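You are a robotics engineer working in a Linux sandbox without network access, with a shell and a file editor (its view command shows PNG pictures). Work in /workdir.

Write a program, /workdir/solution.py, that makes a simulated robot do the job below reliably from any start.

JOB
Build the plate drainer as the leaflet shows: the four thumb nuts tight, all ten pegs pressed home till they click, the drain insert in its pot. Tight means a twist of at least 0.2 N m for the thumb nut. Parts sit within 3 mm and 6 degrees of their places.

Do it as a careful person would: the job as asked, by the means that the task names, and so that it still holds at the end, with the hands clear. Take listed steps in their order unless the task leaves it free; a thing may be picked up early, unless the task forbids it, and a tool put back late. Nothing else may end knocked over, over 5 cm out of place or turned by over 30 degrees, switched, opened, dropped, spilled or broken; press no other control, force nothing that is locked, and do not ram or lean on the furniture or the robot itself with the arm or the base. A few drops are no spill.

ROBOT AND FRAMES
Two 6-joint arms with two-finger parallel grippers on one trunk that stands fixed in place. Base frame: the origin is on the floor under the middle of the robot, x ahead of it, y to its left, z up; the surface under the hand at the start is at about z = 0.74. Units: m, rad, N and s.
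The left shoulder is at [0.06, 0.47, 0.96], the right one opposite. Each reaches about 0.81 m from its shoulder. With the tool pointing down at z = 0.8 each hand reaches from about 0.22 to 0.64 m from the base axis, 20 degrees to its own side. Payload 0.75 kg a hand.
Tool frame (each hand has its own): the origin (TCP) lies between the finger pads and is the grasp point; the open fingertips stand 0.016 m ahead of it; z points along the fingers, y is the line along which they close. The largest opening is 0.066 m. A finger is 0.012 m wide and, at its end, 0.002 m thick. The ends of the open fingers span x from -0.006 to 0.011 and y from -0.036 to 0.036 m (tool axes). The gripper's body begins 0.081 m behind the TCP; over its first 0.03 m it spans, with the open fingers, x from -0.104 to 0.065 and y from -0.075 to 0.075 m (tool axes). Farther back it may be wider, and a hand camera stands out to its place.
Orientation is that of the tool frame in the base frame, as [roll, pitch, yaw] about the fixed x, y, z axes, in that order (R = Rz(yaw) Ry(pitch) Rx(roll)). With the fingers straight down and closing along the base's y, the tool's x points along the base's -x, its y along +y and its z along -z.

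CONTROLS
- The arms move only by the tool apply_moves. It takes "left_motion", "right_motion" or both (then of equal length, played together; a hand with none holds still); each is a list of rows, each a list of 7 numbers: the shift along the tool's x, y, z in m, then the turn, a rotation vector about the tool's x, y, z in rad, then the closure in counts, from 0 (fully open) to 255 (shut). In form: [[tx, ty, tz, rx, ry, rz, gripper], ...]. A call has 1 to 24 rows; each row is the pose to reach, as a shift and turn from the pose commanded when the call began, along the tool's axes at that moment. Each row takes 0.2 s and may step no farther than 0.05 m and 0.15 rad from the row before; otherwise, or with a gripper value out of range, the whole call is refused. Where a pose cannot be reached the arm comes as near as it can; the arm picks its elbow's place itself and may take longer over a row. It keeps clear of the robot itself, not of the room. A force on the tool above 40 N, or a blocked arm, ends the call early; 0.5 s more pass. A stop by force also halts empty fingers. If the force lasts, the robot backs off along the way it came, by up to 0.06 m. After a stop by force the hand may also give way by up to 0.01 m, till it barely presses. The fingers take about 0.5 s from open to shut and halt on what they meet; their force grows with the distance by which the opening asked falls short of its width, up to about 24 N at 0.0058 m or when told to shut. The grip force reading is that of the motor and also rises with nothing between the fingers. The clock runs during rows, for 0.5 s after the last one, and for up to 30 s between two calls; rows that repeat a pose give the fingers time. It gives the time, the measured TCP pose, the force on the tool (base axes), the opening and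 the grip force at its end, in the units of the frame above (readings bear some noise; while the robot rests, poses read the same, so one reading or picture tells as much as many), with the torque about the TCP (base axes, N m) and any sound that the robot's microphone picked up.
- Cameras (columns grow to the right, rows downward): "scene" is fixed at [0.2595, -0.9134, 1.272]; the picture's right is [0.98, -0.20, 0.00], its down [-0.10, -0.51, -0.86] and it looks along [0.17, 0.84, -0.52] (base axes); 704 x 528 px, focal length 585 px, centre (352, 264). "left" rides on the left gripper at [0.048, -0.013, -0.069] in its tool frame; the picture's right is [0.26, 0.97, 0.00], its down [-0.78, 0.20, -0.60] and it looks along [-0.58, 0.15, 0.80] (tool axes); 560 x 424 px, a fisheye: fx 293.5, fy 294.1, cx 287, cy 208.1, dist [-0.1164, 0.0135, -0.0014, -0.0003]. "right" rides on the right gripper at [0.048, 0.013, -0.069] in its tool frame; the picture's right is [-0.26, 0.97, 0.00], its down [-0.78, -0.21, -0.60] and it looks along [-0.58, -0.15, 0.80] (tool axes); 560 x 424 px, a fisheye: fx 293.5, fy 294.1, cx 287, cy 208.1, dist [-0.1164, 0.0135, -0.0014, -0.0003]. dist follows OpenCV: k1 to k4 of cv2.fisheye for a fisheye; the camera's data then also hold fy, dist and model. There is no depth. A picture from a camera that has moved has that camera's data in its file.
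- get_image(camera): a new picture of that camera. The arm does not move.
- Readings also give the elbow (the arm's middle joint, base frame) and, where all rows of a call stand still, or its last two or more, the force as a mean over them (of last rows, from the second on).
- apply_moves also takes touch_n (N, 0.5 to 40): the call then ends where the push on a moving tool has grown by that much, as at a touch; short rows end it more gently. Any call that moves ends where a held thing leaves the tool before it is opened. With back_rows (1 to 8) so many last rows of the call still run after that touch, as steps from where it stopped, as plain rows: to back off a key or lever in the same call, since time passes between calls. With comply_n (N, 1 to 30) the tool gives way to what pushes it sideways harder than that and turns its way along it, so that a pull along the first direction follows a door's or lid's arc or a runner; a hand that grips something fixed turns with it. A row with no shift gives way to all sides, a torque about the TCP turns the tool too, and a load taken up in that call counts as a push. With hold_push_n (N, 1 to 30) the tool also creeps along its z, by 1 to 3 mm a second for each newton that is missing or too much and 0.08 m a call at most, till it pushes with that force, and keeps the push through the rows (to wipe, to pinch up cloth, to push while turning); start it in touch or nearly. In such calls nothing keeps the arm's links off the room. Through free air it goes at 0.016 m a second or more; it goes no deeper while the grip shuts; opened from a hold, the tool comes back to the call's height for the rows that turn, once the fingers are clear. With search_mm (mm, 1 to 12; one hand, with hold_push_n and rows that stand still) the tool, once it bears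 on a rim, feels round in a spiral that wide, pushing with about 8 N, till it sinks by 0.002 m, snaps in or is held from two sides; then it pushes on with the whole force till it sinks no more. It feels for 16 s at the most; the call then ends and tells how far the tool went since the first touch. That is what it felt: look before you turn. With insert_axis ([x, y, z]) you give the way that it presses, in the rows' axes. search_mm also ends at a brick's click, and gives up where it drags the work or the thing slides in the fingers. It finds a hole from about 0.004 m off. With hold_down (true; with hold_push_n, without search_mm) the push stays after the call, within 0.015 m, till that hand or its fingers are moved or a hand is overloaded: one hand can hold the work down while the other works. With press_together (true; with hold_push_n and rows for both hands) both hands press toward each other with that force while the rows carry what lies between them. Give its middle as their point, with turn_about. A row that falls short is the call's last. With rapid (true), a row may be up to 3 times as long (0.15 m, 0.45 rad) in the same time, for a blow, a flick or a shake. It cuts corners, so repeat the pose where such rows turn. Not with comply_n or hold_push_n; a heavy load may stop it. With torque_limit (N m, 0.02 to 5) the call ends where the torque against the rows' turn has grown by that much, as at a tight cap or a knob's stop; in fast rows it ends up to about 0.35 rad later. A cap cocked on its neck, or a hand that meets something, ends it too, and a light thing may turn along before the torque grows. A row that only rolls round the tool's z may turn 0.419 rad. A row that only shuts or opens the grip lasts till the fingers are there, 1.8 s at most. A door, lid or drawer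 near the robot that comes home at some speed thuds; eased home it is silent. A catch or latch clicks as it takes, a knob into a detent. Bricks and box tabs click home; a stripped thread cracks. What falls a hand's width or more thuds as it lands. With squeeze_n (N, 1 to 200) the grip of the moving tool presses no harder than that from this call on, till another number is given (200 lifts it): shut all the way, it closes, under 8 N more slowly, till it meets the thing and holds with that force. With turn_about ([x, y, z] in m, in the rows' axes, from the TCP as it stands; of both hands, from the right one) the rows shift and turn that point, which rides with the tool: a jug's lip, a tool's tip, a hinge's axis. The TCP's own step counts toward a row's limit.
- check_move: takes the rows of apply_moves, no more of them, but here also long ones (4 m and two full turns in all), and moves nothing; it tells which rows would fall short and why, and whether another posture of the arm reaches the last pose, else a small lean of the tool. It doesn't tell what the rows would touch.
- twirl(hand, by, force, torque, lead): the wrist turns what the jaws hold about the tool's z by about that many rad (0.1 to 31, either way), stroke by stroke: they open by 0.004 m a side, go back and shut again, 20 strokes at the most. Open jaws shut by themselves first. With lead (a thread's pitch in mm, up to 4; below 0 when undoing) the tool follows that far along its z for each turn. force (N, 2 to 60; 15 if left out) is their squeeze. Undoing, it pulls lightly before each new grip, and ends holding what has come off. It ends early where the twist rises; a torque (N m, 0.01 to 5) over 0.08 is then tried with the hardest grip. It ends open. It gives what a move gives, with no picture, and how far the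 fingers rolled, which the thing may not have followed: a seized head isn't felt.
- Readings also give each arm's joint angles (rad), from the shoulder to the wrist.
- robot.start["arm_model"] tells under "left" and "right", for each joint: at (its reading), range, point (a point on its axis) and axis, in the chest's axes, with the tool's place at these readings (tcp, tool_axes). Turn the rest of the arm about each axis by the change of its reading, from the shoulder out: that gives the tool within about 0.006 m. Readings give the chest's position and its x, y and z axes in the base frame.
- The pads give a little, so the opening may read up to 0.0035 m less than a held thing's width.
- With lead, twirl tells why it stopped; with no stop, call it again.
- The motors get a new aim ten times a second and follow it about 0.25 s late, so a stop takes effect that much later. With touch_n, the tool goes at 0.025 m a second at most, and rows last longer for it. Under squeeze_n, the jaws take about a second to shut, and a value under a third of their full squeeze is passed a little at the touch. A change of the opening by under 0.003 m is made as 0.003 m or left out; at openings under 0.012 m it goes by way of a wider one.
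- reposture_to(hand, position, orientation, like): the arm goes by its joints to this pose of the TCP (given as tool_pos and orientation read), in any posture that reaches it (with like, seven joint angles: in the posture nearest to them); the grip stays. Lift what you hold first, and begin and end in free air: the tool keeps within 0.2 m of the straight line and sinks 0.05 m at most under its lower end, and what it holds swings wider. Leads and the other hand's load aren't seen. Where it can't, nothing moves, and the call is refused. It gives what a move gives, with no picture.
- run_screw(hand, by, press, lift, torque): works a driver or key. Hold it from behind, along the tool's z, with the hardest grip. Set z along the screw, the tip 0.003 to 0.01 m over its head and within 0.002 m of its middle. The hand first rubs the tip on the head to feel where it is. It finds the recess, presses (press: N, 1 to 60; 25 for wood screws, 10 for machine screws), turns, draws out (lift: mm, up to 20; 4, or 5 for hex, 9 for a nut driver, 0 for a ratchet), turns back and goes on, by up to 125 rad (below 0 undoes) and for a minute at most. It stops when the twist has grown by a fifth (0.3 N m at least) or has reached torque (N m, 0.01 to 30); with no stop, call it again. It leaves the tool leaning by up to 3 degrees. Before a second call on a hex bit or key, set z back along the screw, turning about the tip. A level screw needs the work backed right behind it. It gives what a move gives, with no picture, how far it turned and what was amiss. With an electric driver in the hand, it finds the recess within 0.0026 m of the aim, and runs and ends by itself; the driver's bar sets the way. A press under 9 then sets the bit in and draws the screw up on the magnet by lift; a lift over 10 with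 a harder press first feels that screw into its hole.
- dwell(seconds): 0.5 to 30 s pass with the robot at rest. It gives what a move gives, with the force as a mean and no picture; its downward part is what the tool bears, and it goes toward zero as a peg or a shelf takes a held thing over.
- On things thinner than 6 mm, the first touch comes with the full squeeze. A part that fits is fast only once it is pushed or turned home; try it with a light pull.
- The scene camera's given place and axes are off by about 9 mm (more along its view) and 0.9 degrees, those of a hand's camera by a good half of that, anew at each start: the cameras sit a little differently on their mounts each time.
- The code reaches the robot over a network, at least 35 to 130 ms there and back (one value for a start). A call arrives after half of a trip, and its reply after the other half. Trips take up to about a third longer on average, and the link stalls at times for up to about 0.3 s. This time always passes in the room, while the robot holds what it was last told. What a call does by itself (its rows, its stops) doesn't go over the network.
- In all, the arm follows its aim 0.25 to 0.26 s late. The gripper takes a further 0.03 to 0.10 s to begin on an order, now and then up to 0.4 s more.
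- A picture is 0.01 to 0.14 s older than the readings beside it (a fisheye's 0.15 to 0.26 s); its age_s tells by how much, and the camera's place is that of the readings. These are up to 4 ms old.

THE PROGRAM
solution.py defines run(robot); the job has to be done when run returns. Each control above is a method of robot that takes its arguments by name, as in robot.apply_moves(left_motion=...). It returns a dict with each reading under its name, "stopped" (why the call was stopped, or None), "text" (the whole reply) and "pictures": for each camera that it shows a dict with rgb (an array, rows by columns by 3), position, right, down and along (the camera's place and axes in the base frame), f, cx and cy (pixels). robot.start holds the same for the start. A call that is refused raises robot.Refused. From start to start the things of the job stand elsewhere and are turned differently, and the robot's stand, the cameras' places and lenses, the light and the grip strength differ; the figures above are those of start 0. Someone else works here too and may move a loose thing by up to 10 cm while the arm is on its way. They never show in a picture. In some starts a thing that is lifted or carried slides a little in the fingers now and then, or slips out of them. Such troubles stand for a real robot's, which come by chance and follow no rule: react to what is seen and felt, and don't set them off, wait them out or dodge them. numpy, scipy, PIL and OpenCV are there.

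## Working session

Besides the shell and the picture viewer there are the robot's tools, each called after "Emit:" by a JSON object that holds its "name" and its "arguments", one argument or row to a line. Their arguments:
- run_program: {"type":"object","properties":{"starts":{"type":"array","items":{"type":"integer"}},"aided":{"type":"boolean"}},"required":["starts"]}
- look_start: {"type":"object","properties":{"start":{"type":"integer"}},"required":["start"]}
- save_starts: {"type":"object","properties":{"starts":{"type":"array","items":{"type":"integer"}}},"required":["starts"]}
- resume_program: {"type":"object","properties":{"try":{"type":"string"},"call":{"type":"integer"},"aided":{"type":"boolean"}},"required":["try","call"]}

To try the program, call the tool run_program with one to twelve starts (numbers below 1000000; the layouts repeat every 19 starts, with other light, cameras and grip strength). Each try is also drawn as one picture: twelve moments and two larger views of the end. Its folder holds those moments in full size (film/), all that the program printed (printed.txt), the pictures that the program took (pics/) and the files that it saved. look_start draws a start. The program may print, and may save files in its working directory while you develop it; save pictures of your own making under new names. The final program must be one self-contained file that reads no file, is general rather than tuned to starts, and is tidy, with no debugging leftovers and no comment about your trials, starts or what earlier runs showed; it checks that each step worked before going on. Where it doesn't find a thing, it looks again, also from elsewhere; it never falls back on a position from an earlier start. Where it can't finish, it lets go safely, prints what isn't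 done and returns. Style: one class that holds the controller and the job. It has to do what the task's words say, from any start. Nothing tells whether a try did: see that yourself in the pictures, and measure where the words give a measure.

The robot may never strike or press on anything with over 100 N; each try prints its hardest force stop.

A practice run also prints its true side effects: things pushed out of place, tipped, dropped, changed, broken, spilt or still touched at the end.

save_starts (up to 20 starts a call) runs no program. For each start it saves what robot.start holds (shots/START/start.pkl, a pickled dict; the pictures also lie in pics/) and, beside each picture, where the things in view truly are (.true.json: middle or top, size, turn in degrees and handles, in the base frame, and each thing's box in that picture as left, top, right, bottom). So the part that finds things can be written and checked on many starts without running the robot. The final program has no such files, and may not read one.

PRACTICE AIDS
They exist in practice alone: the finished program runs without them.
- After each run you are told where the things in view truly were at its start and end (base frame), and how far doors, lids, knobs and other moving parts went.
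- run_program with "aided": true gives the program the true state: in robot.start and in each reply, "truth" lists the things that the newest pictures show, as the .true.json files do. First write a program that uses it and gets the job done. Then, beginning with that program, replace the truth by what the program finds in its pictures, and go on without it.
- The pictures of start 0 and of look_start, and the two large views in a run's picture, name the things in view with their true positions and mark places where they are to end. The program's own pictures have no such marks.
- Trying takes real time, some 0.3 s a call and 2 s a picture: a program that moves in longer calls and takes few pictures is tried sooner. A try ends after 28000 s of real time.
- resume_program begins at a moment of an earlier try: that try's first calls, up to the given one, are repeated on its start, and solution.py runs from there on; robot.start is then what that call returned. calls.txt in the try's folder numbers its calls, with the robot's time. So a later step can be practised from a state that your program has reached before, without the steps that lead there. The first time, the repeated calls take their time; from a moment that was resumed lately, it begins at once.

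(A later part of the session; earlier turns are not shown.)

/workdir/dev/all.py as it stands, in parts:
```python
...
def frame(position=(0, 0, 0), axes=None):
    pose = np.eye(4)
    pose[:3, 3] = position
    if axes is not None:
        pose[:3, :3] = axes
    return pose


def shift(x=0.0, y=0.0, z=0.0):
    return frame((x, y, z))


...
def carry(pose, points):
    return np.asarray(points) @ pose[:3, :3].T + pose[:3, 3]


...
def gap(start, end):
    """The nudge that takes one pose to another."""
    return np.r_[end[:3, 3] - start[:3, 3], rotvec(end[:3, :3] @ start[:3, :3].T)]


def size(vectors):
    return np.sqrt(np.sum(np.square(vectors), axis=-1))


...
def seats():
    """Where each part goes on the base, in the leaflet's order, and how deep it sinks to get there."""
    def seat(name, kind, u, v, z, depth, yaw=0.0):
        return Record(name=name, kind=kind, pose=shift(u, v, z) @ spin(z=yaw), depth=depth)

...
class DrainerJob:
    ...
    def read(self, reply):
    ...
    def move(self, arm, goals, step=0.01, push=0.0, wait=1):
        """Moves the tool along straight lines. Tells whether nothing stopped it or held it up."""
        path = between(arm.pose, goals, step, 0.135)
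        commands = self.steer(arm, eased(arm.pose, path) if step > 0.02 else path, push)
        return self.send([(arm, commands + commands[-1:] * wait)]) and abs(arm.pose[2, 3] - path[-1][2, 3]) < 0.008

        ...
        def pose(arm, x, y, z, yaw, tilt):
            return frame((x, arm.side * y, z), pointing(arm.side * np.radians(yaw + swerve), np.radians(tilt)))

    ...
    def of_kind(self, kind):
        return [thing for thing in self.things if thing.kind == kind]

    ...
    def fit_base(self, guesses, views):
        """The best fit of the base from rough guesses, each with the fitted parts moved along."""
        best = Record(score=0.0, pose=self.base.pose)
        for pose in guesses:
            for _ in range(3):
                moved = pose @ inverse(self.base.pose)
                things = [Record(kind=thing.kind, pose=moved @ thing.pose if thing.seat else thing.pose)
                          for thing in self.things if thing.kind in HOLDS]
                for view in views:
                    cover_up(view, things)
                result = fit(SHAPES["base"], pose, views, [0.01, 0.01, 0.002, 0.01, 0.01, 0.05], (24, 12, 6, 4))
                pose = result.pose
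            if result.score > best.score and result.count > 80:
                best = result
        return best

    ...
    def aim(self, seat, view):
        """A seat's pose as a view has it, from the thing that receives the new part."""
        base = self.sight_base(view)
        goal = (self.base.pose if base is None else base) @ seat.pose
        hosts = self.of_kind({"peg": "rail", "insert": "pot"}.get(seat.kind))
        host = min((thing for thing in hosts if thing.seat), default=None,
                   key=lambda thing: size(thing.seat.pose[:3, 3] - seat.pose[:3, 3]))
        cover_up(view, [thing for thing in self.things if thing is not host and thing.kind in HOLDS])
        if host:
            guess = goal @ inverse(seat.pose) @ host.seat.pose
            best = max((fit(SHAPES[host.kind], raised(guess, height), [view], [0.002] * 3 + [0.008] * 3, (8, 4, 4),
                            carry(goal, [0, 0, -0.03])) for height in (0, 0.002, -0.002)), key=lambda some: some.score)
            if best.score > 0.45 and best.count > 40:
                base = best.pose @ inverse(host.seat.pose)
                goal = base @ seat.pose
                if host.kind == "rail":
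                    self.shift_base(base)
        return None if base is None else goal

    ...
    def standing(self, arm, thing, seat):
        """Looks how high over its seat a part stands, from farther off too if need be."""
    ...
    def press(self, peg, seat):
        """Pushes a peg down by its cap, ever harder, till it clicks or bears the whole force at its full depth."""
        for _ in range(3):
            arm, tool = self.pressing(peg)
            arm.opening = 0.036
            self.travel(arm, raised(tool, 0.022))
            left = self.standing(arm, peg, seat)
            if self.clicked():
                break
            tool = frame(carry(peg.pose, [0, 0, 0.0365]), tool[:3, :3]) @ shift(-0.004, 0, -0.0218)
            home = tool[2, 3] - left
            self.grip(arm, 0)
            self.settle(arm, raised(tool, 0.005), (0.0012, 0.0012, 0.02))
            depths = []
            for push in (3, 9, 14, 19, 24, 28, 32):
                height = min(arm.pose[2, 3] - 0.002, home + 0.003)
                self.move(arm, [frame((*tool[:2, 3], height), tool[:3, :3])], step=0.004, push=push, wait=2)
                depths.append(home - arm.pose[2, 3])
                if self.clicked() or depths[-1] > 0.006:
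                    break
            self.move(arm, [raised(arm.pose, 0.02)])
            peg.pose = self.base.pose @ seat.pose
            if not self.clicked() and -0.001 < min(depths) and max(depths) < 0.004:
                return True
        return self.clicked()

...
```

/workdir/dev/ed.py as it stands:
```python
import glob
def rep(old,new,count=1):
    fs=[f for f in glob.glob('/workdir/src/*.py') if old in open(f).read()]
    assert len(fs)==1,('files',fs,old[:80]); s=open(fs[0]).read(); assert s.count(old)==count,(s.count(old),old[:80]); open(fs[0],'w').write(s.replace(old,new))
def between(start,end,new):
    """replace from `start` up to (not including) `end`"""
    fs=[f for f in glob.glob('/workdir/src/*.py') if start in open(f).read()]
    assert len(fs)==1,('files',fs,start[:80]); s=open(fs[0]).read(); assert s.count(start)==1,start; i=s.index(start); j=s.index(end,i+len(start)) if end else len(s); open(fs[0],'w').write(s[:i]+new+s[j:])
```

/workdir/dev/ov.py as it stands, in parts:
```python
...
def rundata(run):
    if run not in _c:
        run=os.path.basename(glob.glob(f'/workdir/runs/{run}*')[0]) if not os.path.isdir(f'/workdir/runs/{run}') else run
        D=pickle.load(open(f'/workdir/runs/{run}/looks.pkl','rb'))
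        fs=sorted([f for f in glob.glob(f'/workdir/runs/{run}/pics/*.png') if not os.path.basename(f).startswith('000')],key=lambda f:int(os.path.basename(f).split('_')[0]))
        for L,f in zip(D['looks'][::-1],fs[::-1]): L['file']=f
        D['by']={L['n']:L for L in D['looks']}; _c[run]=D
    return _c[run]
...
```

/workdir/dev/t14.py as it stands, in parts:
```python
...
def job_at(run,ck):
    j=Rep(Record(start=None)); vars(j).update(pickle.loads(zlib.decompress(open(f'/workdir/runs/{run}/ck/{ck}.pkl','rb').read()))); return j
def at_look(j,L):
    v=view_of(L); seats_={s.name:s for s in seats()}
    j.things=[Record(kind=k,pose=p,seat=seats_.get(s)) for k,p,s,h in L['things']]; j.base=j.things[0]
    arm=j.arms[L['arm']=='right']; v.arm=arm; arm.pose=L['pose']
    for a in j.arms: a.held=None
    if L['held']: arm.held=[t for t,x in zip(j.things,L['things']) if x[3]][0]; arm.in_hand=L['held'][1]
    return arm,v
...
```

View /workdir/v/s.png

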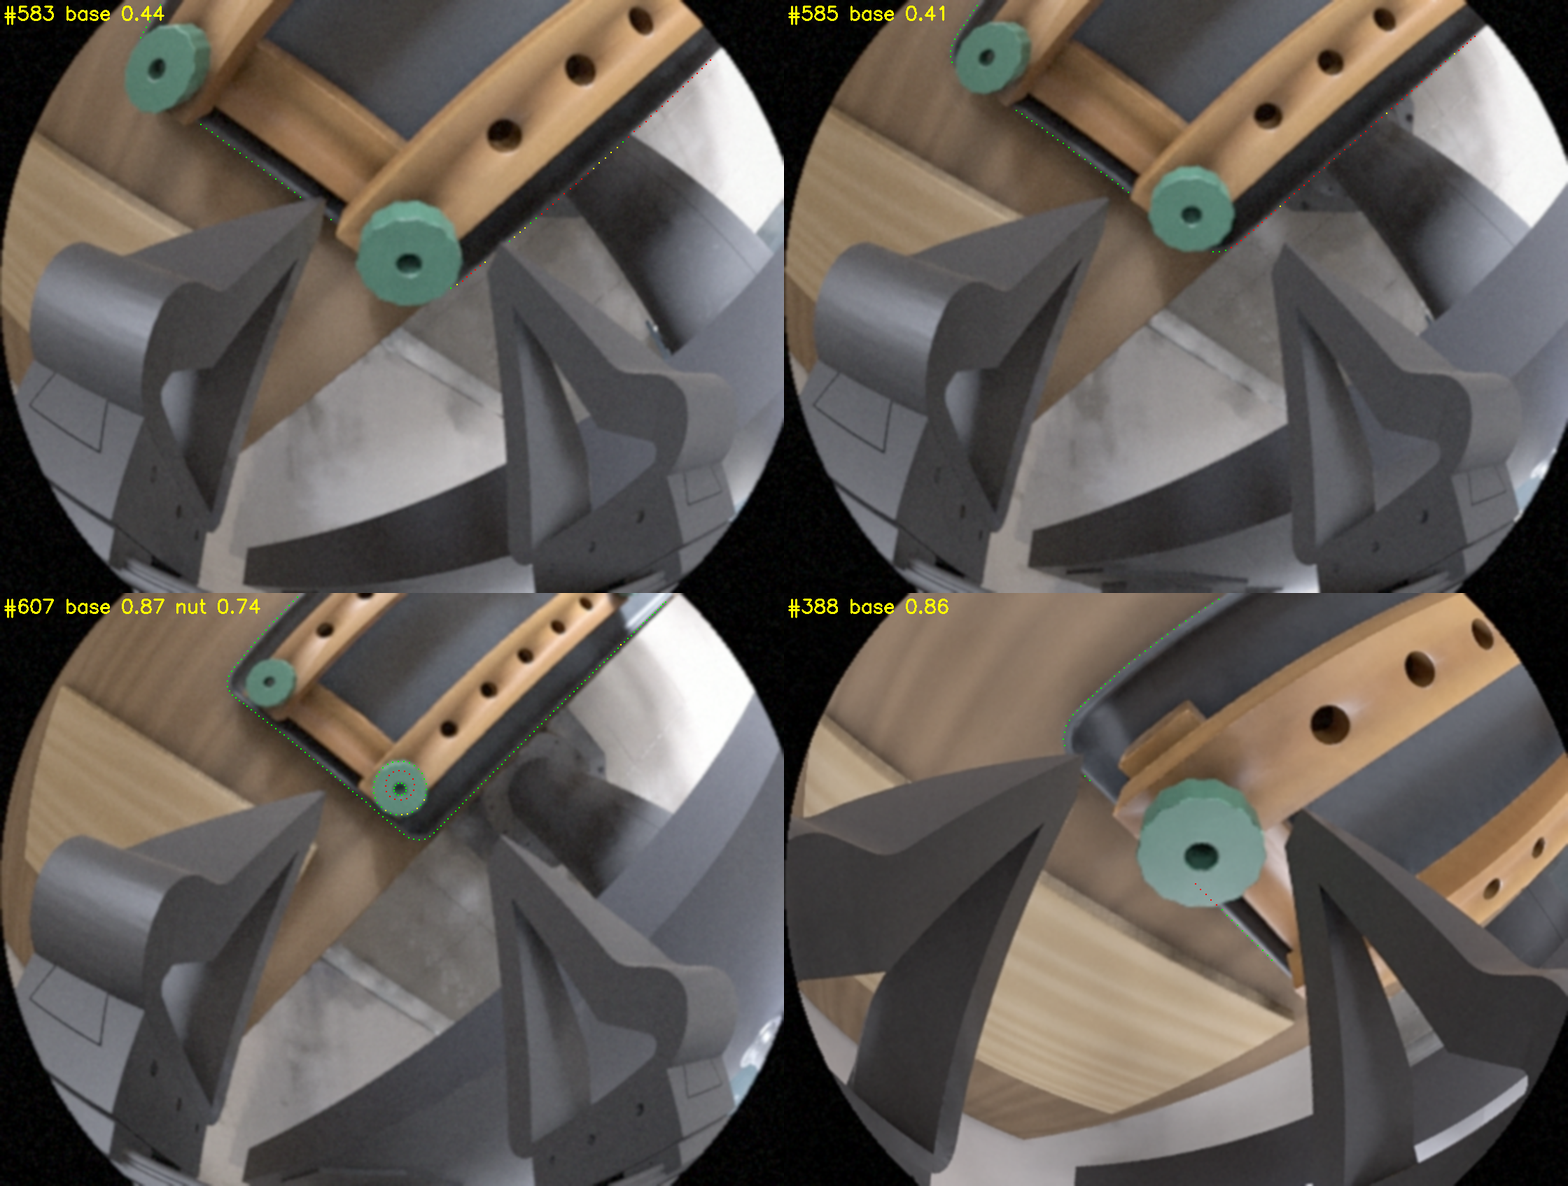

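```bash
cd /workdir && cat > dev/e1.py <<'E'
exec(open('/workdir/dev/ed.py').read())
rep('''        hosts = self.of_kind({"peg": "rail", "insert": "pot"}.get(seat.kind))
''','''        hosts = self.of_kind({"peg": "rail", "insert": "pot", "nut": base is None and "rail"}.get(seat.kind))
''')
rep("if result.score > best.score and result.count > 80:","if result.score > best.score and result.count > 30 + 17 * len(views):")
E
python3 dev/e1.py; cat > dev/t30.py <<'E'
exec(open('/workdir/dev/t14.py').read().split("if __name__")[0])
S={s.name:s for s in seats()}
for run,ck,name,ns in (('047_start48',546,'near left nut',(583,585,607,614,616)),('047_start51',353,'far left nut',(388,390))):
    D=rundata(run); j=job_at(run,ck); seat=S[name]
    for force in (0,1):
      for n in ns:
        arm,v=at_look(j,D['by'][n]); nut=min(j.of_kind('nut'),key=lambda t:size(t.pose[:2,3]-(j.base.pose@seat.pose)[:2,3]))
        j.look=lambda a:v; j.move=lambda *a,**k:None; b0=j.base.pose
        if force: j.sight_base=lambda v:None
        try: print(run,n,'standing %.4f'%j.standing(arm,nut,seat),nut.pose[:3,3],gap(b0,j.base.pose)*1000)
        except InterruptedError: print(n,'standing ASTRAY')
E
./py dev/t30.py; dev/lg 047_start45 'install peg 2 of the far' 75 190 | tail -42
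```

```text
047_start48 583 standing 0.0052 [0.3287 0.1229 0.7929] [ 0.7748 -0.4865  0.      0.      0.      1.7476]
047_start48 585 standing 0.0054 [0.3292 0.1227 0.7929] [ 1.2378 -0.9211  0.      0.      0.      1.6594]
047_start48 607 standing 0.0045 [0.3289 0.123  0.7915] [ 0.0727 -1.4807  0.      0.      0.     -1.4218]
047_start48 614 standing 0.0046 [0.3277 0.1236 0.7923] [-0.9333  1.7127  0.      0.      0.      0.6028]
047_start48 616 standing 0.0049 [0.3281 0.1232 0.7923] [-0.6464  1.1562  0.      0.      0.     -0.0363]
047_start48 583 standing 0.0052 [0.3287 0.1229 0.7929] [ 0.7748 -0.4865  0.      0.      0.      1.7476]
047_start48 585 standing 0.0054 [0.3292 0.1227 0.7929] [ 1.2378 -0.9211  0.      0.      0.      1.6594]
047_start48 607 standing 0.0043 [0.3289 0.123  0.7922] [ 0.2582 -0.9167  0.      0.      0.     -1.3101]
047_start48 614 standing 0.0046 [0.3277 0.1236 0.7923] [-0.9333  1.7127  0.      0.      0.      0.6028]
047_start48 616 standing 0.0049 [0.3281 0.1232 0.7923] [-0.6464  1.1562  0.      0.      0.     -0.0363]
047_start51 388 standing 0.0061 [0.4171 0.1212 0.7927] [-3.8463 -0.1693  0.      0.      0.     27.0951]
047_start51 390 standing 0.0062 [0.4173 0.1214 0.7931] [-3.828  -0.0249  0.      0.      0.     25.5379]
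388 standing ASTRAY
390 standing ASTRAY
- sight_held right True = True [22 fits s0.61 n96 d(0.1,0.1,-0.3) r(-3.0,1.0,2.4)]
- sight_base  = (362.0,-4.7,740.2)l0 [1 fits s0.96 n53 d(-0.2,0.1,0.2) r(0.3,0.0,-0.9)]
- aim peg 2 of the far row = (414.3,59.8,809.5)l0 [4 fits s0.96 n53 d(-0.2,0.1,0.2) r(0.3,0.0,-0.9)]
> enter right peg 2 of the far row (412.9,57.7,844.8)l34 0 0
#558 932.6 R2 (414.6,60.7,872.3) s0.527 q0.05 F[3,5,-1] Tz-0.05 w10.3
#559 933.6 R2 (413.3,59.4,871.1) s0.527 q0.06 F[-2,-4,-3] Tz-0.02 w10.3
#560 934.7 R2 (413.4,59.6,871.5) s0.527 q0.06 F[1,1,-1] Tz0.02 w10.3
#561 935.7 R2 (414.2,60.3,872.7) s0.528 q0.06 F[0,1,0] Tz0.03 w10.3
#562 937.4 R5 (413.4,58.3,857.6) s0.528 q0.06 F[0,-1,5] Tz-0.03 w10.3
#563 938.6 R3 (413.4,57.4,854.1) s0.527 q0.06 F[-2,-6,4] Tz-0.01 w10.3
#564 939.9 R3 (413.2,57.1,851.3) s0.527 q0.06 F[1,2,8] Tz0.03 w10.3
#565 941.3 R4 (413.3,57.2,851.3) s0.527 q0.06 F[-6,-7,8] Tz0.05 w10.3
#566 942.8 R4 (413.5,57.5,850.9) s0.528 q0.06 F[0,-1,10] Tz0.04 w10.3
> lodge right peg 2 of the far row (412.9,57.7,844.8)l34
- sight_held right = True [1 fits s0.60 n97 d(0.2,0.1,0.1) r(-2.3,2.8,1.6)]
#568 944.3 R1 (413.2,57.3,850.6) s0.528 q0.06 F[-3,-4,-1] Tz0.01 w23.2
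#569 946.1 R6 (408.2,50.8,894.7) s0.525 q0.05 F[-1,0,-4] Tz-0.05 w23.2 e(-0.2,0.2,1.6) 100121
> press peg@(414.3,59.8,813.4) l0 peg 2 of the far row
#570 950.9 R20 (289.7,-420.2,1020.6) s0.351 q0.21 F[6,2,1] Tz-0.03 w23.2 e(-0.3,-0.2,0.6) 002222
#571 955.1 L18 (414.5,57.4,893.6) s0.541 q-0.02 F[1,-2,3] Tz-0.00 w36.0 e(-1.0,-1.0,-0.4) 022102
- sight_base  = (362.8,-3.8,739.5)l0 [1 fits s0.67 n157 d(1.1,0.8,-0.5) r(1.1,-0.4,1.9)]
- aim peg 2 of the far row = (414.8,61.6,808.7)l0 [4 fits s0.91 n142 d(49.5,34.5,30.6) r(2.7,0.1,0.9)]
- standing left peg@(414.3,59.8,813.4) l0 peg 2 of the far row = 0.004376 
#573 956.3 L1 (413.5,57.9,892.2) s0.541 q-0.02 F[-4,6,-2] Tz-0.01 w0.0
#574 957.5 L3 (412.6,55.7,876.1) s0.538 q-0.03 F[1,-1,3] Tz0.00 w0.0 e(0.4,-0.1,-0.4) 022100
#575 959.0 L4 (413.8,53.9,873.2) s0.536 q-0.04 F[5,-7,15] Tz0.03 w0.0 e(1.7,-1.9,3.1) 122100
#576 960.3 L3 (411.9,55.2,872.6) s0.537 q-0.03 F[4,-5,19] Tz-0.01 w0.0 e(-0.2,-0.6,2.5) 122122
#577 961.5 L3 (411.1,55.5,872.1) s0.536 q-0.03 F[3,-6,24] Tz0.02 w0.0 e(-1.1,-0.4,2.0) 122101
#578 962.8 L3 (410.9,55.1,871.7) s0.535 q-0.03 F[4,-6,28] Tz0.05 w0.0 e(-1.2,-0.8,1.6) 222101
#579 964.0 L3 (410.9,55.0,871.4) s0.536 q-0.03 F[-1,0,29] Tz0.02 w0.0 e(-1.2,-0.9,1.7) 220111
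#580 965.1 L3 (411.0,55.7,871.7) s0.535 q-0.03 F[-3,3,1] Tz-0.02 w0.2 STOP stopped in row 3 (left hand): the force on the tool passed its limit at 40 N (the readings are from after the stop)
#581 966.6 L4 (410.5,56.8,869.5) s0.534 q-0.03 F[5,-7,27] Tz-0.02 w0.0 e(-1.7,0.9,-0.2) 220111
#582 968.2 L5 (411.9,55.5,901.9) s0.539 q-0.02 F[1,-1,-5] Tz0.02 w0.0 e(1.5,-1.2,12.4) 100121
#583 969.1 rep L0 (412.3,55.7,902.2) s0.539 q-0.02 F[4,-4,-1] Tz-0.01 w0.0
#584 971.2 L7 (416.3,60.9,889.3) s0.540 q-0.02 F[0,-1,3] Tz-0.01 w36.0 e(0.3,0.5,-0.3) 222101
- sight_base  = (362.7,-3.9,739.8)l0 [1 fits s0.69 n145 d(0.5,-1.2,-0.2) r(0.5,-0.5,1.7)]
- aim peg 2 of the far row = (414.7,61.4,808.6)l0 [4 fits s0.91 n143 d(48.9,32.4,30.6) r(2.1,0.3,0.3)]
- standing left peg@(414.8,61.8,809.0) l0 peg 2 of the far row = 0.003895 
#586 972.8 L1 (416.6,61.0,889.0) s0.540 q-0.02 F[0,0,0] Tz-0.02 w0.0
#587 974.1 L3 (411.5,60.2,876.2) s0.533 q-0.03 F[5,-6,1] Tz0.00 w0.0 e(-0.2,-0.0,0.2) 012100
#588 975.5 L4 (411.4,60.3,868.1) s0.532 q-0.03 F[4,-4,9] Tz-0.00 w0.0 HEARD snap e(-0.3,0.1,-2.0) 122101
#589 977.0 L4 (411.2,60.5,888.6) s0.537 q-0.03 F[0,0,-5] Tz-0.01 w0.0 e(-0.1,0.2,0.4) 100121
```

```bash
cd /workdir && cat > dev/e1.py <<'E'
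exec(open('/workdir/dev/ed.py').read())
rep('''            tool = frame(carry(peg.pose, [0, 0, 0.0365]), tool[:3, :3]) @ shift(-0.004, 0, -0.0218)
            home = tool[2, 3] - left
''','''            tool, straight = (frame(carry(pose, [0, 0, 0.0365]), tool[:3, :3]) @ shift(-0.004, 0, -0.0218)
                              for pose in (peg.pose, self.base.pose @ seat.pose))
            home = tool[2, 3] - left
''')
rep('''                self.move(arm, [frame((*tool[:2, 3], height), tool[:3, :3])], step=0.004, push=push, wait=2)
''','''                place = (tool if push < 12 else straight)[:2, 3]
                self.move(arm, [frame((*place, height), tool[:3, :3])], step=0.004, push=push, wait=2)
''')
rep('''        """Pushes a peg down by its cap, ever harder, till it clicks or bears the whole force at its full depth."""
''','''        """Pushes a peg down by its cap, ever harder, till it clicks or bears the whole force at its full depth.

        A peg that leans may jam, so the harder pushes also draw its cap over the hole.
        """
''')
E
python3 dev/e1.py; dev/lg 047_start48 'install far rail' 26 190; dev/lg 047_start51 'install near rail' 40 190
```

```text
> install far rail
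> pick rail@(476.4,316.2,757.0) l0 left a-0.26 r0.0 o46 c0.6
#125 196.8 L14 (477.5,313.6,812.3) s0.403 q-0.62 F[8,-3,-3] Tz0.01 w65.9 e(-0.4,-2.8,1.6) 202200
- sight_loose rail@(476.4,316.2,757.0) l0 = None [1 fits s0.87 n212 d(-1.5,-0.3,1.0) r(-3.2,2.3,-3.4)]
#127 198.1 L3 (475.8,314.7,800.4) s0.399 q-0.62 F[2,-2,3] Tz-0.04 w45.9 e(-0.7,-1.5,0.6) 222102
#128 199.2 L2 (475.2,316.0,800.1) s0.399 q-0.61 F[-7,2,2] Tz0.03 w45.9 e(-1.2,-0.2,0.3) 220022
#129 200.6 L4 (476.6,315.8,769.3) s0.399 q-0.67 F[-1,1,4] Tz-0.02 w45.9 e(0.2,-0.4,-0.5) 121200
#130 201.9 L1 (477.3,315.1,769.4) s0.399 q-0.68 F[0,1,0] Tz-0.03 w27.7
#131 203.5 L5 (477.1,315.7,792.4) s0.400 q-0.65 F[0,1,-6] Tz0.06 w27.7 e(-0.2,0.6,-2.0) 100022
> fit_in left far rail
> start left far rail
#132 206.3 L20 (471.4,198.3,805.5) s0.454 q-0.03 F[1,0,0] Tz0.04 w0.0 STOP stopped in row 8 (left hand): the held thing left the tool; the commanded pose is now the measured one
> search rail [0.4692 0.2    0.7943]
#133 207.1 rep L0 (470.9,198.6,805.5) s0.454 q-0.03 F[-3,2,0] Tz0.04 w0.0
#134 211.6 L19 (471.2,200.5,902.2) s0.472 q1.60 F[1,0,-5] Tz-0.04 w66.0 e(2.1,0.5,2.2) 200022
#136 215.9 L18 (469.1,198.2,900.0) s0.471 q0.10 F[1,0,-1] Tz-0.01 w66.0 e(-0.0,-1.8,0.0) 012100
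#138 220.3 L18 (469.5,202.0,900.0) s0.471 q-1.39 F[0,0,0] Tz0.02 w66.0 e(0.4,2.0,0.0) 211120
> pick rail@(477.6,254.1,757.7) l0 left a-0.26 r0.0 o46 c0.6
#140 224.3 L15 (481.2,254.1,811.0) s0.425 q-0.25 F[1,0,2] Tz0.07 w66.0 e(2.1,0.3,-0.5) 222200
- sight_loose rail@(477.6,254.1,757.7) l0 = None [1 fits s0.86 n210 d(-1.4,0.4,0.6) r(-1.3,1.9,-2.6)]
#142 225.7 L3 (477.6,252.4,799.3) s0.421 q-0.25 F[2,0,3] Tz-0.02 w46.0 e(-0.2,-1.7,-0.8) 022101
#143 226.7 L2 (477.3,255.3,799.1) s0.421 q-0.25 F[2,-2,-5] Tz-0.04 w46.0 e(-0.4,1.1,-1.0) 201121
#144 228.2 L4 (476.9,253.3,770.8) s0.420 q-0.27 F[2,0,3] Tz-0.04 w46.0 e(-0.8,-0.9,0.7) 122200
#145 229.5 L1 (476.2,252.6,770.4) s0.420 q-0.27 F[-3,1,1] Tz0.01 w27.6
#146 231.1 L5 (476.0,251.8,796.9) s0.421 q-0.25 F[0,-1,-6] Tz0.00 w27.6 e(-0.1,-0.7,1.4) 100022
> fit_in left far rail
> install near rail
> pick rail@(422.9,360.2,758.3) l0 left a0.00 r0.0 o46 c0.0
#145 220.0 L19 (426.7,361.5,809.5) s0.386 q-0.38 F[2,1,4] Tz0.01 w65.9 e(-0.1,1.0,-1.8) 222200
- sight_loose rail@(422.9,360.2,758.3) l0 = None [1 fits s0.89 n232 d(-0.3,0.3,0.6) r(3.1,2.9,3.3)]
#147 221.1 L2 (425.7,360.4,800.0) s0.385 q-0.38 F[1,0,4] Tz0.05 w45.7 e(-0.9,-0.4,0.0) 022100
#148 222.4 L4 (426.1,359.9,770.8) s0.384 q-0.38 F[2,1,3] Tz0.01 w45.7 e(-0.5,-0.8,0.8) 122200
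#149 223.7 L1 (426.0,360.0,770.8) s0.384 q-0.38 F[-3,1,0] Tz-0.01 w27.4
#150 226.0 L5 (425.4,359.3,794.1) s0.385 q-0.39 F[0,0,0] Tz-0.02 w0.0 STOP stopped in row 5 (left hand): the held thing left the tool; the commanded pose is now the measured one
> search rail [0.4219 0.3592 0.7823]
#151 226.8 rep L0 (425.2,359.3,794.1) s0.385 q-0.39 F[3,0,-1] Tz0.01 w0.0
#152 231.4 L20 (421.3,357.9,899.0) s0.365 q1.48 F[9,-3,0] Tz0.01 w65.9
#153 232.1 L1 (421.1,357.9,899.0) s0.365 q1.48 F[8,-3,-1] Tz-0.03 w65.9 e(-0.9,-1.3,-1.0) 002002
#155 236.4 L18 (423.1,359.7,901.2) s0.366 q-0.01 F[-1,0,0] Tz0.02 w65.9 e(1.2,0.6,1.2) 210120
#157 240.7 L18 (420.5,358.2,899.5) s0.365 q-1.51 F[4,-1,1] Tz0.06 w65.9 e(-1.5,-1.0,-0.5) 012110
> pick rail@(421.8,359.1,757.2) l0 left a0.00 r0.0 o46 c0.0
#159 244.8 L15 (425.3,359.6,810.2) s0.385 q-0.37 F[-1,0,4] Tz-0.06 w65.9 e(-0.5,0.2,-0.0) 222102
- sight_loose rail@(421.8,359.1,757.2) l0 = None [1 fits s0.90 n232 d(-0.6,0.3,1.6) r(3.4,2.1,-2.3)]
#161 246.0 L3 (425.0,359.8,799.7) s0.385 q-0.37 F[0,1,4] Tz-0.04 w45.7 e(-0.3,0.1,-0.1) 022200
#162 247.4 L4 (424.1,359.7,769.2) s0.382 q-0.37 F[0,0,3] Tz0.01 w45.7 e(-1.1,0.1,-0.7) 022200
#163 248.7 L1 (423.9,359.8,769.0) s0.382 q-0.37 F[-3,0,0] Tz0.02 w27.7
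#164 250.7 L5 (422.7,360.4,792.4) s0.383 q-0.37 F[0,0,0] Tz-0.04 w0.0 STOP stopped in row 5 (left hand): the held thing left the tool; the commanded pose is now the measured one
> search rail [0.4198 0.3603 0.7823]
#165 251.5 rep L0 (422.1,360.4,792.6) s0.383 q-0.37 F[-3,1,-1] Tz-0.08 w0.0
#166 256.1 L20 (419.8,359.9,898.5) s0.363 q1.49 F[8,-3,-2] Tz0.03 w65.9
#167 256.9 L1 (419.6,359.9,898.5) s0.363 q1.49 F[6,-3,-1] Tz0.04 w65.9 e(-0.2,-0.4,-1.5) 002102
#169 261.1 L18 (420.3,360.4,900.1) s0.363 q-0.02 F[4,-2,-4] Tz0.03 w65.9 e(0.5,0.1,0.1) 201110
#171 265.4 L18 (419.5,359.8,900.3) s0.363 q-1.52 F[-5,1,-1] Tz-0.07 w65.9 e(-0.3,-0.5,0.3) 120120
> pick rail@(419.7,357.9,757.9) l0 left a0.00 r0.0 o46 c0.0
#173 269.2 L15 (423.4,357.5,810.5) s0.385 q-0.38 F[1,0,3] Tz-0.06 w65.9 e(-0.3,-0.6,-0.3) 022102
- sight_loose rail@(419.7,357.9,757.9) l0 = None [1 fits s0.90 n232 d(-0.6,0.6,0.8) r(3.6,2.5,-1.9)]
#175 270.4 L3 (423.2,358.6,799.9) s0.383 q-0.38 F[2,-1,4] Tz0.03 w46.1 e(0.0,-0.1,0.2) 222200
#176 271.8 L4 (421.6,359.2,771.1) s0.378 q-0.38 F[1,-1,4] Tz-0.05 w46.1 e(-1.5,0.5,1.4) 022200
#177 273.1 L1 (421.3,359.3,770.2) s0.378 q-0.38 F[5,-2,0] Tz-0.01 w27.4
#178 274.6 L5 (420.0,359.4,793.1) s0.379 q-0.38 F[-1,1,-7] Tz0.03 w27.4 e(-1.4,0.1,-2.1) 100121
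> fit_in left near rail
> start left near rail
#179 279.1 L19 (370.3,21.7,831.5) s0.552 q0.59 F[-8,13,-2] Tz-0.02 w27.4 e(-0.8,1.2,-1.0) 020122
> line_up left near rail (336.1,20.6,782.5)l0 None
#180 280.4 L4 (370.4,22.1,816.9) s0.549 q0.60 F[2,-4,1] Tz-0.03 w27.4 e(-0.7,1.7,-2.6) 122101
- sight_held left False = True [1 fits s0.88 n233 d(-0.0,0.3,-0.4) r(-7.0,-1.1,1.6)]
```

```bash
cd /workdir && for f in runs/04*/log.txt runs/039*/log.txt; do awk -v f=$(dirname $f | xargs basename) '/> pick/{p=$3" "$5" "$6; n[substr($3,1,3)]++} /held thing left/{print f, p, $1, $4, $5} END{}' $f; done; cat runs/04*/log.txt runs/039*/log.txt | grep '> pick' | awk '{print substr($3,1,3)}' | sort | uniq -c; ls runs/047_start51; cat runs/047_start51/printed.txt | head
```

```text
043_start19 peg@(603.9,-27.5,751.3) left a-0.87 #264 L4 (419.5,86.9,864.2)
043_start19 peg@(524.0,-149.0,751.6) right a-0.97 #413 R9 (526.3,-195.8,820.8)
044_start46 nut@(419.5,189.3,787.9) left a0.00 #596 L2 (418.6,184.4,798.5)
046_start52 rail@(608.5,469.2,759.0) left a-0.26 #135 L5 (608.7,468.9,795.4)
046_start55 peg@(314.1,97.5,809.0) left a0.00 #966 L7 (319.7,93.3,881.4)
047_start48 rail@(476.4,316.2,757.0) left a-0.26 #132 L20 (471.4,198.3,805.5)
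047_start51 rail@(422.9,360.2,758.3) left a0.00 #150 L5 (425.4,359.3,794.1)
047_start51 rail@(421.8,359.1,757.2) left a0.00 #164 L5 (422.7,360.4,792.4)
039_start41 rail@(481.6,536.9,752.8) left a-0.26 #161 L20 (501.2,439.4,798.3)
     49 bea
     26 ins
    112 nut
    136 peg
     17 pot
     49 rai
calls.txt
ck
film
film.png
log.txt
looks.pkl
pics
printed.txt
solution.py
calls 953 sim 1496 wall 2555
```

```bash
cd /workdir && dev/lg 047_start48 'install far right nut' 150 150 | grep -v -e 'sight_base' | cut -c1-140 | head -130
```

```text
> install far right nut
> pick nut@(539.4,-287.1,756.4) l0 right a0.00 r0.0 o44 c0.0
#193 299.1 L20 (291.6,417.7,1021.6) s0.354 q-0.11 F[6,-1,2] Tz0.02 w40.6 e(1.6,-2.3,1.6) 202020
#194 303.7 R20 (537.8,-285.4,805.9) s0.515 q-1.15 F[1,0,3] Tz0.02 w65.9 e(-1.6,1.7,-5.0) 222100
- sight_loose nut@(539.4,-287.1,756.4) l0 = None [2 fits s0.71 n90 d(-1.1,-0.7,0.4) r(0.2,-0.3,-0.9)]
#196 304.9 R2 (536.3,-285.8,794.6) s0.513 q-1.15 F[1,0,3] Tz-0.03 w43.9 e(-1.9,2.0,-4.7) 022200
#197 305.9 R2 (535.2,-286.2,794.6) s0.512 q-1.14 F[7,2,-4] Tz-0.03 w43.9 e(-3.0,1.6,-4.7) 002210
#198 306.9 R2 (536.1,-286.1,796.5) s0.512 q-1.14 F[1,0,-5] Tz0.05 w43.9 e(-2.1,1.7,-2.8) 000110
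#199 308.3 R4 (537.7,-286.6,767.0) s0.511 q-1.14 F[2,1,3] Tz0.03 w43.9 e(-0.6,1.2,-2.3) 022100
#200 309.7 R1 (536.9,-284.6,766.8) s0.511 q-1.14 F[4,1,0] Tz-0.05 w26.1
#201 311.3 R5 (535.1,-284.6,788.8) s0.512 q-1.13 F[0,0,-6] Tz0.01 w26.1 e(-1.8,0.0,-3.0) 100121
> fit_in right far right nut
> start right far right nut
#202 314.8 R14 (425.9,-77.2,825.4) s0.541 q-0.16 F[-4,-5,2] Tz-0.04 w26.1 e(-2.3,3.8,-3.7) 220222
> line_up right far right nut (428.1,-80.9,797.1)l0 None
#203 316.2 R4 (427.6,-79.5,811.3) s0.539 q-0.17 F[-3,-3,2] Tz0.02 w26.1 e(-0.5,1.4,-4.8) 022100
- sight_held right False = True [1 fits s0.67 n104 d(-1.3,0.2,-1.4) r(-3.4,-13.5,0.9)]
- aim far right nut = (425.0,-82.5,786.3)l0 [1 fits s0.74 n177 d(-1.1,1.3,-1.0) r(-2.9,-2.5,-4.3)]
> enter right far right nut (426.2,-80.9,795.0)l0 0 0
#205 317.4 R2 (428.5,-76.9,813.2) s0.540 q-0.16 F[-6,-7,1] Tz0.00 w26.1
#206 318.4 R2 (427.7,-77.4,814.0) s0.540 q-0.16 F[-6,-6,0] Tz-0.03 w26.1
#207 319.4 R2 (430.3,-75.8,817.9) s0.542 q-0.16 F[-7,-8,0] Tz-0.04 w26.1
#208 320.4 R2 (429.8,-75.6,821.0) s0.544 q-0.16 F[-6,-9,0] Tz-0.02 w26.1
#209 321.4 R2 (431.1,-73.9,826.5) s0.546 q-0.16 F[-10,-8,1] Tz-0.02 w26.1
#210 323.4 R7 (428.7,-75.6,804.6) s0.549 q-0.15 F[-3,-3,11] Tz0.04 w26.1
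#211 324.7 R3 (431.3,-72.0,810.5) s0.552 q-0.15 F[-1,-2,-4] Tz0.03 w26.1
> line_up right far right nut (426.2,-80.9,795.0)l0 (428.7,-75.6,804.6)l2
#212 326.1 R4 (425.9,-78.9,810.4) s0.538 q-0.16 F[9,10,-3] Tz0.01 w26.1 e(-0.3,2.1,-3.6) 002200
- sight_held right False = True [1 fits s0.64 n105 d(-0.1,0.1,0.1) r(-1.0,3.9,0.4)]
- aim far right nut = (425.4,-82.6,786.4)l0 [1 fits s0.74 n183 d(0.4,-0.1,-0.9) r(-2.8,-3.0,-0.4)]
> enter right far right nut (425.9,-81.8,796.7)l0 0 0
#214 327.3 R2 (430.0,-78.0,814.8) s0.540 q-0.16 F[-8,-7,0] Tz-0.02 w26.1
#215 328.4 R2 (429.8,-77.7,817.4) s0.541 q-0.16 F[-7,-7,1] Tz-0.02 w26.1
#216 329.4 R2 (430.0,-77.2,819.5) s0.542 q-0.16 F[-6,-8,-1] Tz-0.04 w26.1
#217 330.4 R2 (429.1,-77.2,819.8) s0.542 q-0.16 F[-6,-7,-1] Tz-0.05 w26.1
#218 331.4 R2 (429.7,-76.8,823.1) s0.543 q-0.15 F[-7,-7,0] Tz-0.04 w26.1
#219 333.2 R6 (427.2,-77.9,804.5) s0.545 q-0.15 F[-3,-4,12] Tz0.02 w26.1
#220 334.5 R3 (427.7,-73.9,806.8) s0.547 q-0.15 F[5,5,-3] Tz-0.02 w26.1
> line_up right far right nut (425.9,-81.8,796.7)l0 (427.2,-77.9,804.5)l2
#221 336.1 R5 (425.2,-80.4,812.2) s0.536 q-0.16 F[10,9,-2] Tz0.01 w26.1 e(-0.7,1.4,-3.6) 002100
- sight_held right False = True [1 fits s0.65 n105 d(-0.0,0.0,-0.1) r(0.4,1.5,0.1)]
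- aim far right nut = (425.2,-82.4,786.5)l0 [1 fits s0.78 n186 d(-0.1,0.2,-0.9) r(-2.6,-3.2,0.1)]
> enter right far right nut (425.9,-81.6,796.6)l0 -0.0007 0
#223 337.2 R2 (428.3,-77.9,814.1) s0.537 q-0.15 F[-7,-7,0] Tz-0.02 w26.1
#224 338.3 R2 (428.8,-78.0,816.2) s0.539 q-0.15 F[-7,-7,0] Tz-0.02 w26.1
#225 339.3 R2 (429.4,-77.5,818.4) s0.540 q-0.15 F[-4,-4,-1] Tz-0.04 w26.1
#226 340.3 R2 (429.0,-77.9,818.5) s0.540 q-0.15 F[-6,-7,-1] Tz0.00 w26.1
#227 341.3 R2 (429.1,-77.6,819.0) s0.540 q-0.15 F[-6,-6,0] Tz-0.06 w26.1
#228 342.9 R5 (427.4,-78.8,804.3) s0.542 q-0.14 F[-7,-8,12] Tz-0.01 w26.1
#229 344.2 R3 (427.9,-77.7,806.4) s0.543 q-0.14 F[0,0,-5] Tz-0.02 w26.0
> line_up right far right nut (425.9,-81.6,796.6)l0 (427.4,-78.8,804.3)l1
#230 345.6 R4 (425.2,-80.8,811.2) s0.536 q-0.16 F[10,10,-3] Tz0.08 w26.0 e(-0.6,0.7,-4.4) 002100
- sight_held right False = True [1 fits s0.67 n103 d(-0.1,-0.0,0.0) r(-0.4,6.3,0.7)]
- aim far right nut = (425.2,-82.7,786.7)l0 [1 fits s0.77 n186 d(-0.1,-0.3,-0.6) r(-2.3,-3.1,0.7)]
> enter right far right nut (425.9,-81.7,796.3)l0 0.0007 0
#232 346.8 R2 (428.7,-78.6,813.2) s0.537 q-0.16 F[-7,-6,1] Tz-0.02 w26.0
#233 347.8 R2 (429.8,-77.4,817.4) s0.539 q-0.16 F[-9,-8,0] Tz0.01 w26.0
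#234 348.8 R2 (430.6,-76.5,820.9) s0.541 q-0.16 F[-8,-9,0] Tz-0.01 w26.0
#235 349.8 R2 (431.5,-76.0,823.9) s0.542 q-0.16 F[-8,-8,-1] Tz-0.00 w26.0
#236 350.8 R2 (431.1,-76.0,825.2) s0.543 q-0.15 F[-7,-7,-1] Tz0.01 w26.0
#237 352.8 R7 (429.0,-78.2,804.3) s0.545 q-0.15 F[-6,-8,10] Tz0.02 w26.0
#238 354.1 R3 (431.8,-73.1,812.3) s0.548 q-0.15 F[-1,-3,-4] Tz0.03 w26.0
> line_up right far right nut (425.9,-81.7,796.3)l0 (429.0,-78.2,804.3)l1
#239 355.5 R4 (427.5,-80.3,812.0) s0.539 q-0.17 F[9,11,-3] Tz-0.00 w26.0 e(1.6,1.4,-3.3) 002200
- sight_held right False = True [1 fits s0.66 n103 d(0.2,0.0,-0.3) r(0.3,4.3,0.4)]
- aim far right nut = (425.1,-82.6,786.7)l0 [1 fits s0.73 n180 d(0.0,0.1,-0.6) r(-2.6,-2.8,-0.8)]
> enter right far right nut (426.0,-81.5,796.3)l0 0 0.0007
#241 356.7 R2 (426.0,-78.8,812.1) s0.538 q-0.17 F[-3,-6,0] Tz-0.10 w26.0
#242 357.7 R2 (428.5,-78.2,814.8) s0.539 q-0.17 F[-8,-7,-1] Tz-0.03 w26.0
#243 358.7 R2 (429.0,-77.7,816.9) s0.540 q-0.17 F[-7,-6,-1] Tz-0.03 w26.0
#244 359.7 R2 (429.4,-77.0,818.7) s0.542 q-0.16 F[-6,-8,0] Tz-0.07 w26.0
#245 360.7 R2 (429.8,-76.8,820.4) s0.542 q-0.16 F[-7,-7,0] Tz-0.04 w26.0
#246 362.8 R6 (428.4,-77.7,804.3) s0.544 q-0.16 F[-7,-7,9] Tz0.07 w26.0
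#247 364.0 R3 (432.1,-74.2,809.4) s0.547 q-0.16 F[7,6,-3] Tz0.01 w26.0
> line_up right far right nut (426.0,-81.5,796.3)l0 (428.4,-77.7,804.3)l1
#248 365.4 R4 (427.0,-80.6,810.8) s0.538 q-0.17 F[10,10,-3] Tz0.05 w26.0 e(1.1,1.0,-4.5) 002100
- sight_held right False = True [1 fits s0.66 n103 d(-0.1,-0.0,0.1) r(0.9,1.5,0.5)]
- aim far right nut = (425.3,-82.6,786.6)l0 [1 fits s0.75 n183 d(0.2,-0.0,-0.7) r(-2.8,-2.8,0.4)]
> enter right far right nut (426.0,-81.6,796.4)l0 0 -0.0007
#250 366.6 R2 (429.9,-78.7,813.3) s0.539 q-0.16 F[-7,-7,1] Tz-0.03 w26.0
#251 367.6 R2 (430.5,-77.5,817.3) s0.541 q-0.16 F[-8,-8,1] Tz-0.02 w26.0
#252 368.6 R2 (430.8,-77.2,819.8) s0.542 q-0.16 F[-7,-8,1] Tz-0.02 w26.0
#253 369.6 R2 (430.5,-77.2,820.7) s0.542 q-0.16 F[-8,-8,0] Tz-0.02 w26.0
#254 370.6 R2 (430.9,-77.0,821.4) s0.543 q-0.16 F[-5,-6,0] Tz-0.03 w26.0
#255 372.5 R6 (429.0,-77.9,804.2) s0.545 q-0.16 F[-6,-9,10] Tz-0.03 w26.0
#256 373.7 R3 (430.0,-73.3,809.0) s0.547 q-0.15 F[6,6,-4] Tz0.02 w26.0
> line_up right far right nut (426.0,-81.6,796.4)l0 (429.0,-77.9,804.2)l1
#257 375.1 R4 (427.1,-80.8,810.9) s0.537 q-0.16 F[9,11,-3] Tz-0.01 w26.0 e(1.1,0.8,-4.5) 002200
- sight_held right False = True [1 fits s0.66 n103 d(-0.0,-0.0,0.1) r(0.0,0.8,0.3)]
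- aim far right nut = (425.2,-82.6,786.5)l0 [1 fits s0.73 n181 d(-0.1,0.1,-0.8) r(-2.3,-2.7,-0.3)]
> enter right far right nut (425.9,-81.5,796.2)l0 0 0
#259 376.3 R2 (430.0,-77.4,813.9) s0.538 q-0.16 F[-7,-7,1] Tz-0.03 w26.0
#260 377.3 R2 (430.2,-76.8,817.1) s0.540 q-0.15 F[-7,-7,1] Tz-0.02 w26.0
#261 378.3 R2 (430.1,-77.4,817.7) s0.541 q-0.15 F[-6,-7,-1] Tz-0.03 w26.0
#262 379.3 R2 (430.7,-76.6,821.4) s0.542 q-0.15 F[-8,-8,0] Tz-0.04 w26.0
#263 380.4 R2 (430.7,-76.3,823.8) s0.544 q-0.15 F[-7,-8,0] Tz-0.03 w26.0
#264 382.2 R6 (428.8,-78.7,803.8) s0.545 q-0.15 F[0,0,10] Tz0.01 w26.0
#265 383.4 R3 (430.7,-76.4,806.4) s0.547 q-0.14 F[1,0,-4] Tz-0.02 w26.0
> line_up right far right nut (425.9,-81.5,796.2)l0 (428.8,-78.7,803.8)l1
#266 384.8 R4 (427.2,-81.7,810.5) s0.536 q-0.17 F[10,11,-3] Tz0.01 w26.0 e(1.3,-0.1,-4.7) 002200
- sight_held right False = True [1 fits s0.64 n102 d(-0.1,0.0,0.1) r(0.1,15.4,0.5)]
- aim far right nut = (425.3,-82.4,786.7)l0 [1 fits s0.72 n183 d(0.1,0.1,-0.6) r(-2.3,-2.8,0.1)]
> enter right far right nut (426.2,-81.3,795.8)l0 -0.0014 0
#268 386.0 R2 (426.3,-77.8,812.3) s0.537 q-0.16 F[-6,-8,0] Tz-0.02 w26.0
#269 387.0 R2 (429.3,-80.4,813.8) s0.538 q-0.15 F[-6,-6,1] Tz-0.01 w26.0
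#270 388.0 R2 (428.0,-78.2,815.1) s0.539 q-0.15 F[-7,-7,0] Tz-0.03 w26.0
#271 389.1 R2 (430.5,-78.6,818.3) s0.541 q-0.15 F[-7,-8,0] Tz-0.02 w26.0
#272 390.1 R2 (429.7,-75.3,822.4) s0.543 q-0.14 F[-8,-9,0] Tz-0.00 w26.0
#273 391.9 R6 (428.5,-76.8,803.9) s0.545 q-0.14 F[-7,-8,11] Tz0.01 w26.0
#274 393.1 R3 (428.6,-74.8,806.1) s0.546 q-0.13 F[0,1,-5] Tz-0.00 w26.0
> line_up right far right nut (426.2,-81.3,795.8)l0 (428.5,-76.8,803.9)l1
#275 394.5 R4 (425.9,-79.8,810.7) s0.537 q-0.16 F[7,8,-3] Tz0.00 w26.0 e(-0.2,1.4,-4.1) 002200
- sight_held right False = True [1 fits s0.62 n102 d(-0.1,-0.0,0.1) r(-0.2,8.0,-0.0)]
- aim far right nut = (424.9,-82.2,786.6)l0 [1 fits s0.78 n182 d(-0.4,0.2,-0.7) r(-2.1,-2.8,0.5)]
> enter right far right nut (425.7,-81.2,795.9)l0 0.0014 0
#277 395.7 R2 (429.3,-77.0,813.0) s0.538 q-0.16 F[-8,-7,0] Tz-0.01 w26.0
#278 396.7 R2 (429.6,-76.8,813.2) s0.538 q-0.16 F[-5,-6,0] Tz-0.01 w26.0
#279 397.7 R2 (431.1,-75.4,815.5) s0.539 q-0.16 F[-7,-7,-1] Tz-0.02 w26.0
#280 398.7 R2 (431.0,-75.2,816.2) s0.540 q-0.15 F[-6,-6,0] Tz-0.01 w26.0
#281 399.8 R2 (430.6,-75.5,818.6) s0.541 q-0.15 F[-6,-8,-1] Tz0.01 w26.0
#282 401.4 R5 (429.3,-77.2,804.0) s0.542 q-0.15 F[0,-1,11] Tz0.02 w26.0
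#283 402.6 R3 (431.4,-75.0,808.7) s0.544 q-0.15 F[-1,-1,-4] Tz-0.02 w26.0
> line_up right far right nut (425.7,-81.2,795.9)l0 (429.3,-77.2,804.0)l0
#284 404.0 R4 (427.5,-79.9,810.2) s0.538 q-0.17 F[10,10,-2] Tz0.01 w26.0 e(1.8,1.3,-4.7) 002200
- sight_held right False = True [1 fits s0.65 n102 d(0.0,0.0,0.1) r(0.1,12.8,0.0)]
- aim far right nut = (425.2,-82.5,786.5)l0 [1 fits s0.72 n179 d(0.2,-0.3,-0.7) r(-2.1,-2.5,0.1)]
> enter right far right nut (426.0,-81.5,796.0)l0 0 0.0014
#286 405.2 R2 (427.5,-76.2,813.0) s0.539 q-0.16 F[-7,-8,0] Tz0.02 w26.0
#287 406.2 R2 (427.4,-78.0,813.7) s0.540 q-0.16 F[-7,-7,-1] Tz-0.01 w26.0
#288 407.6 R4 (427.0,-80.1,802.4) s0.541 q-0.15 F[-4,-6,8] Tz-0.00 w25.9
```

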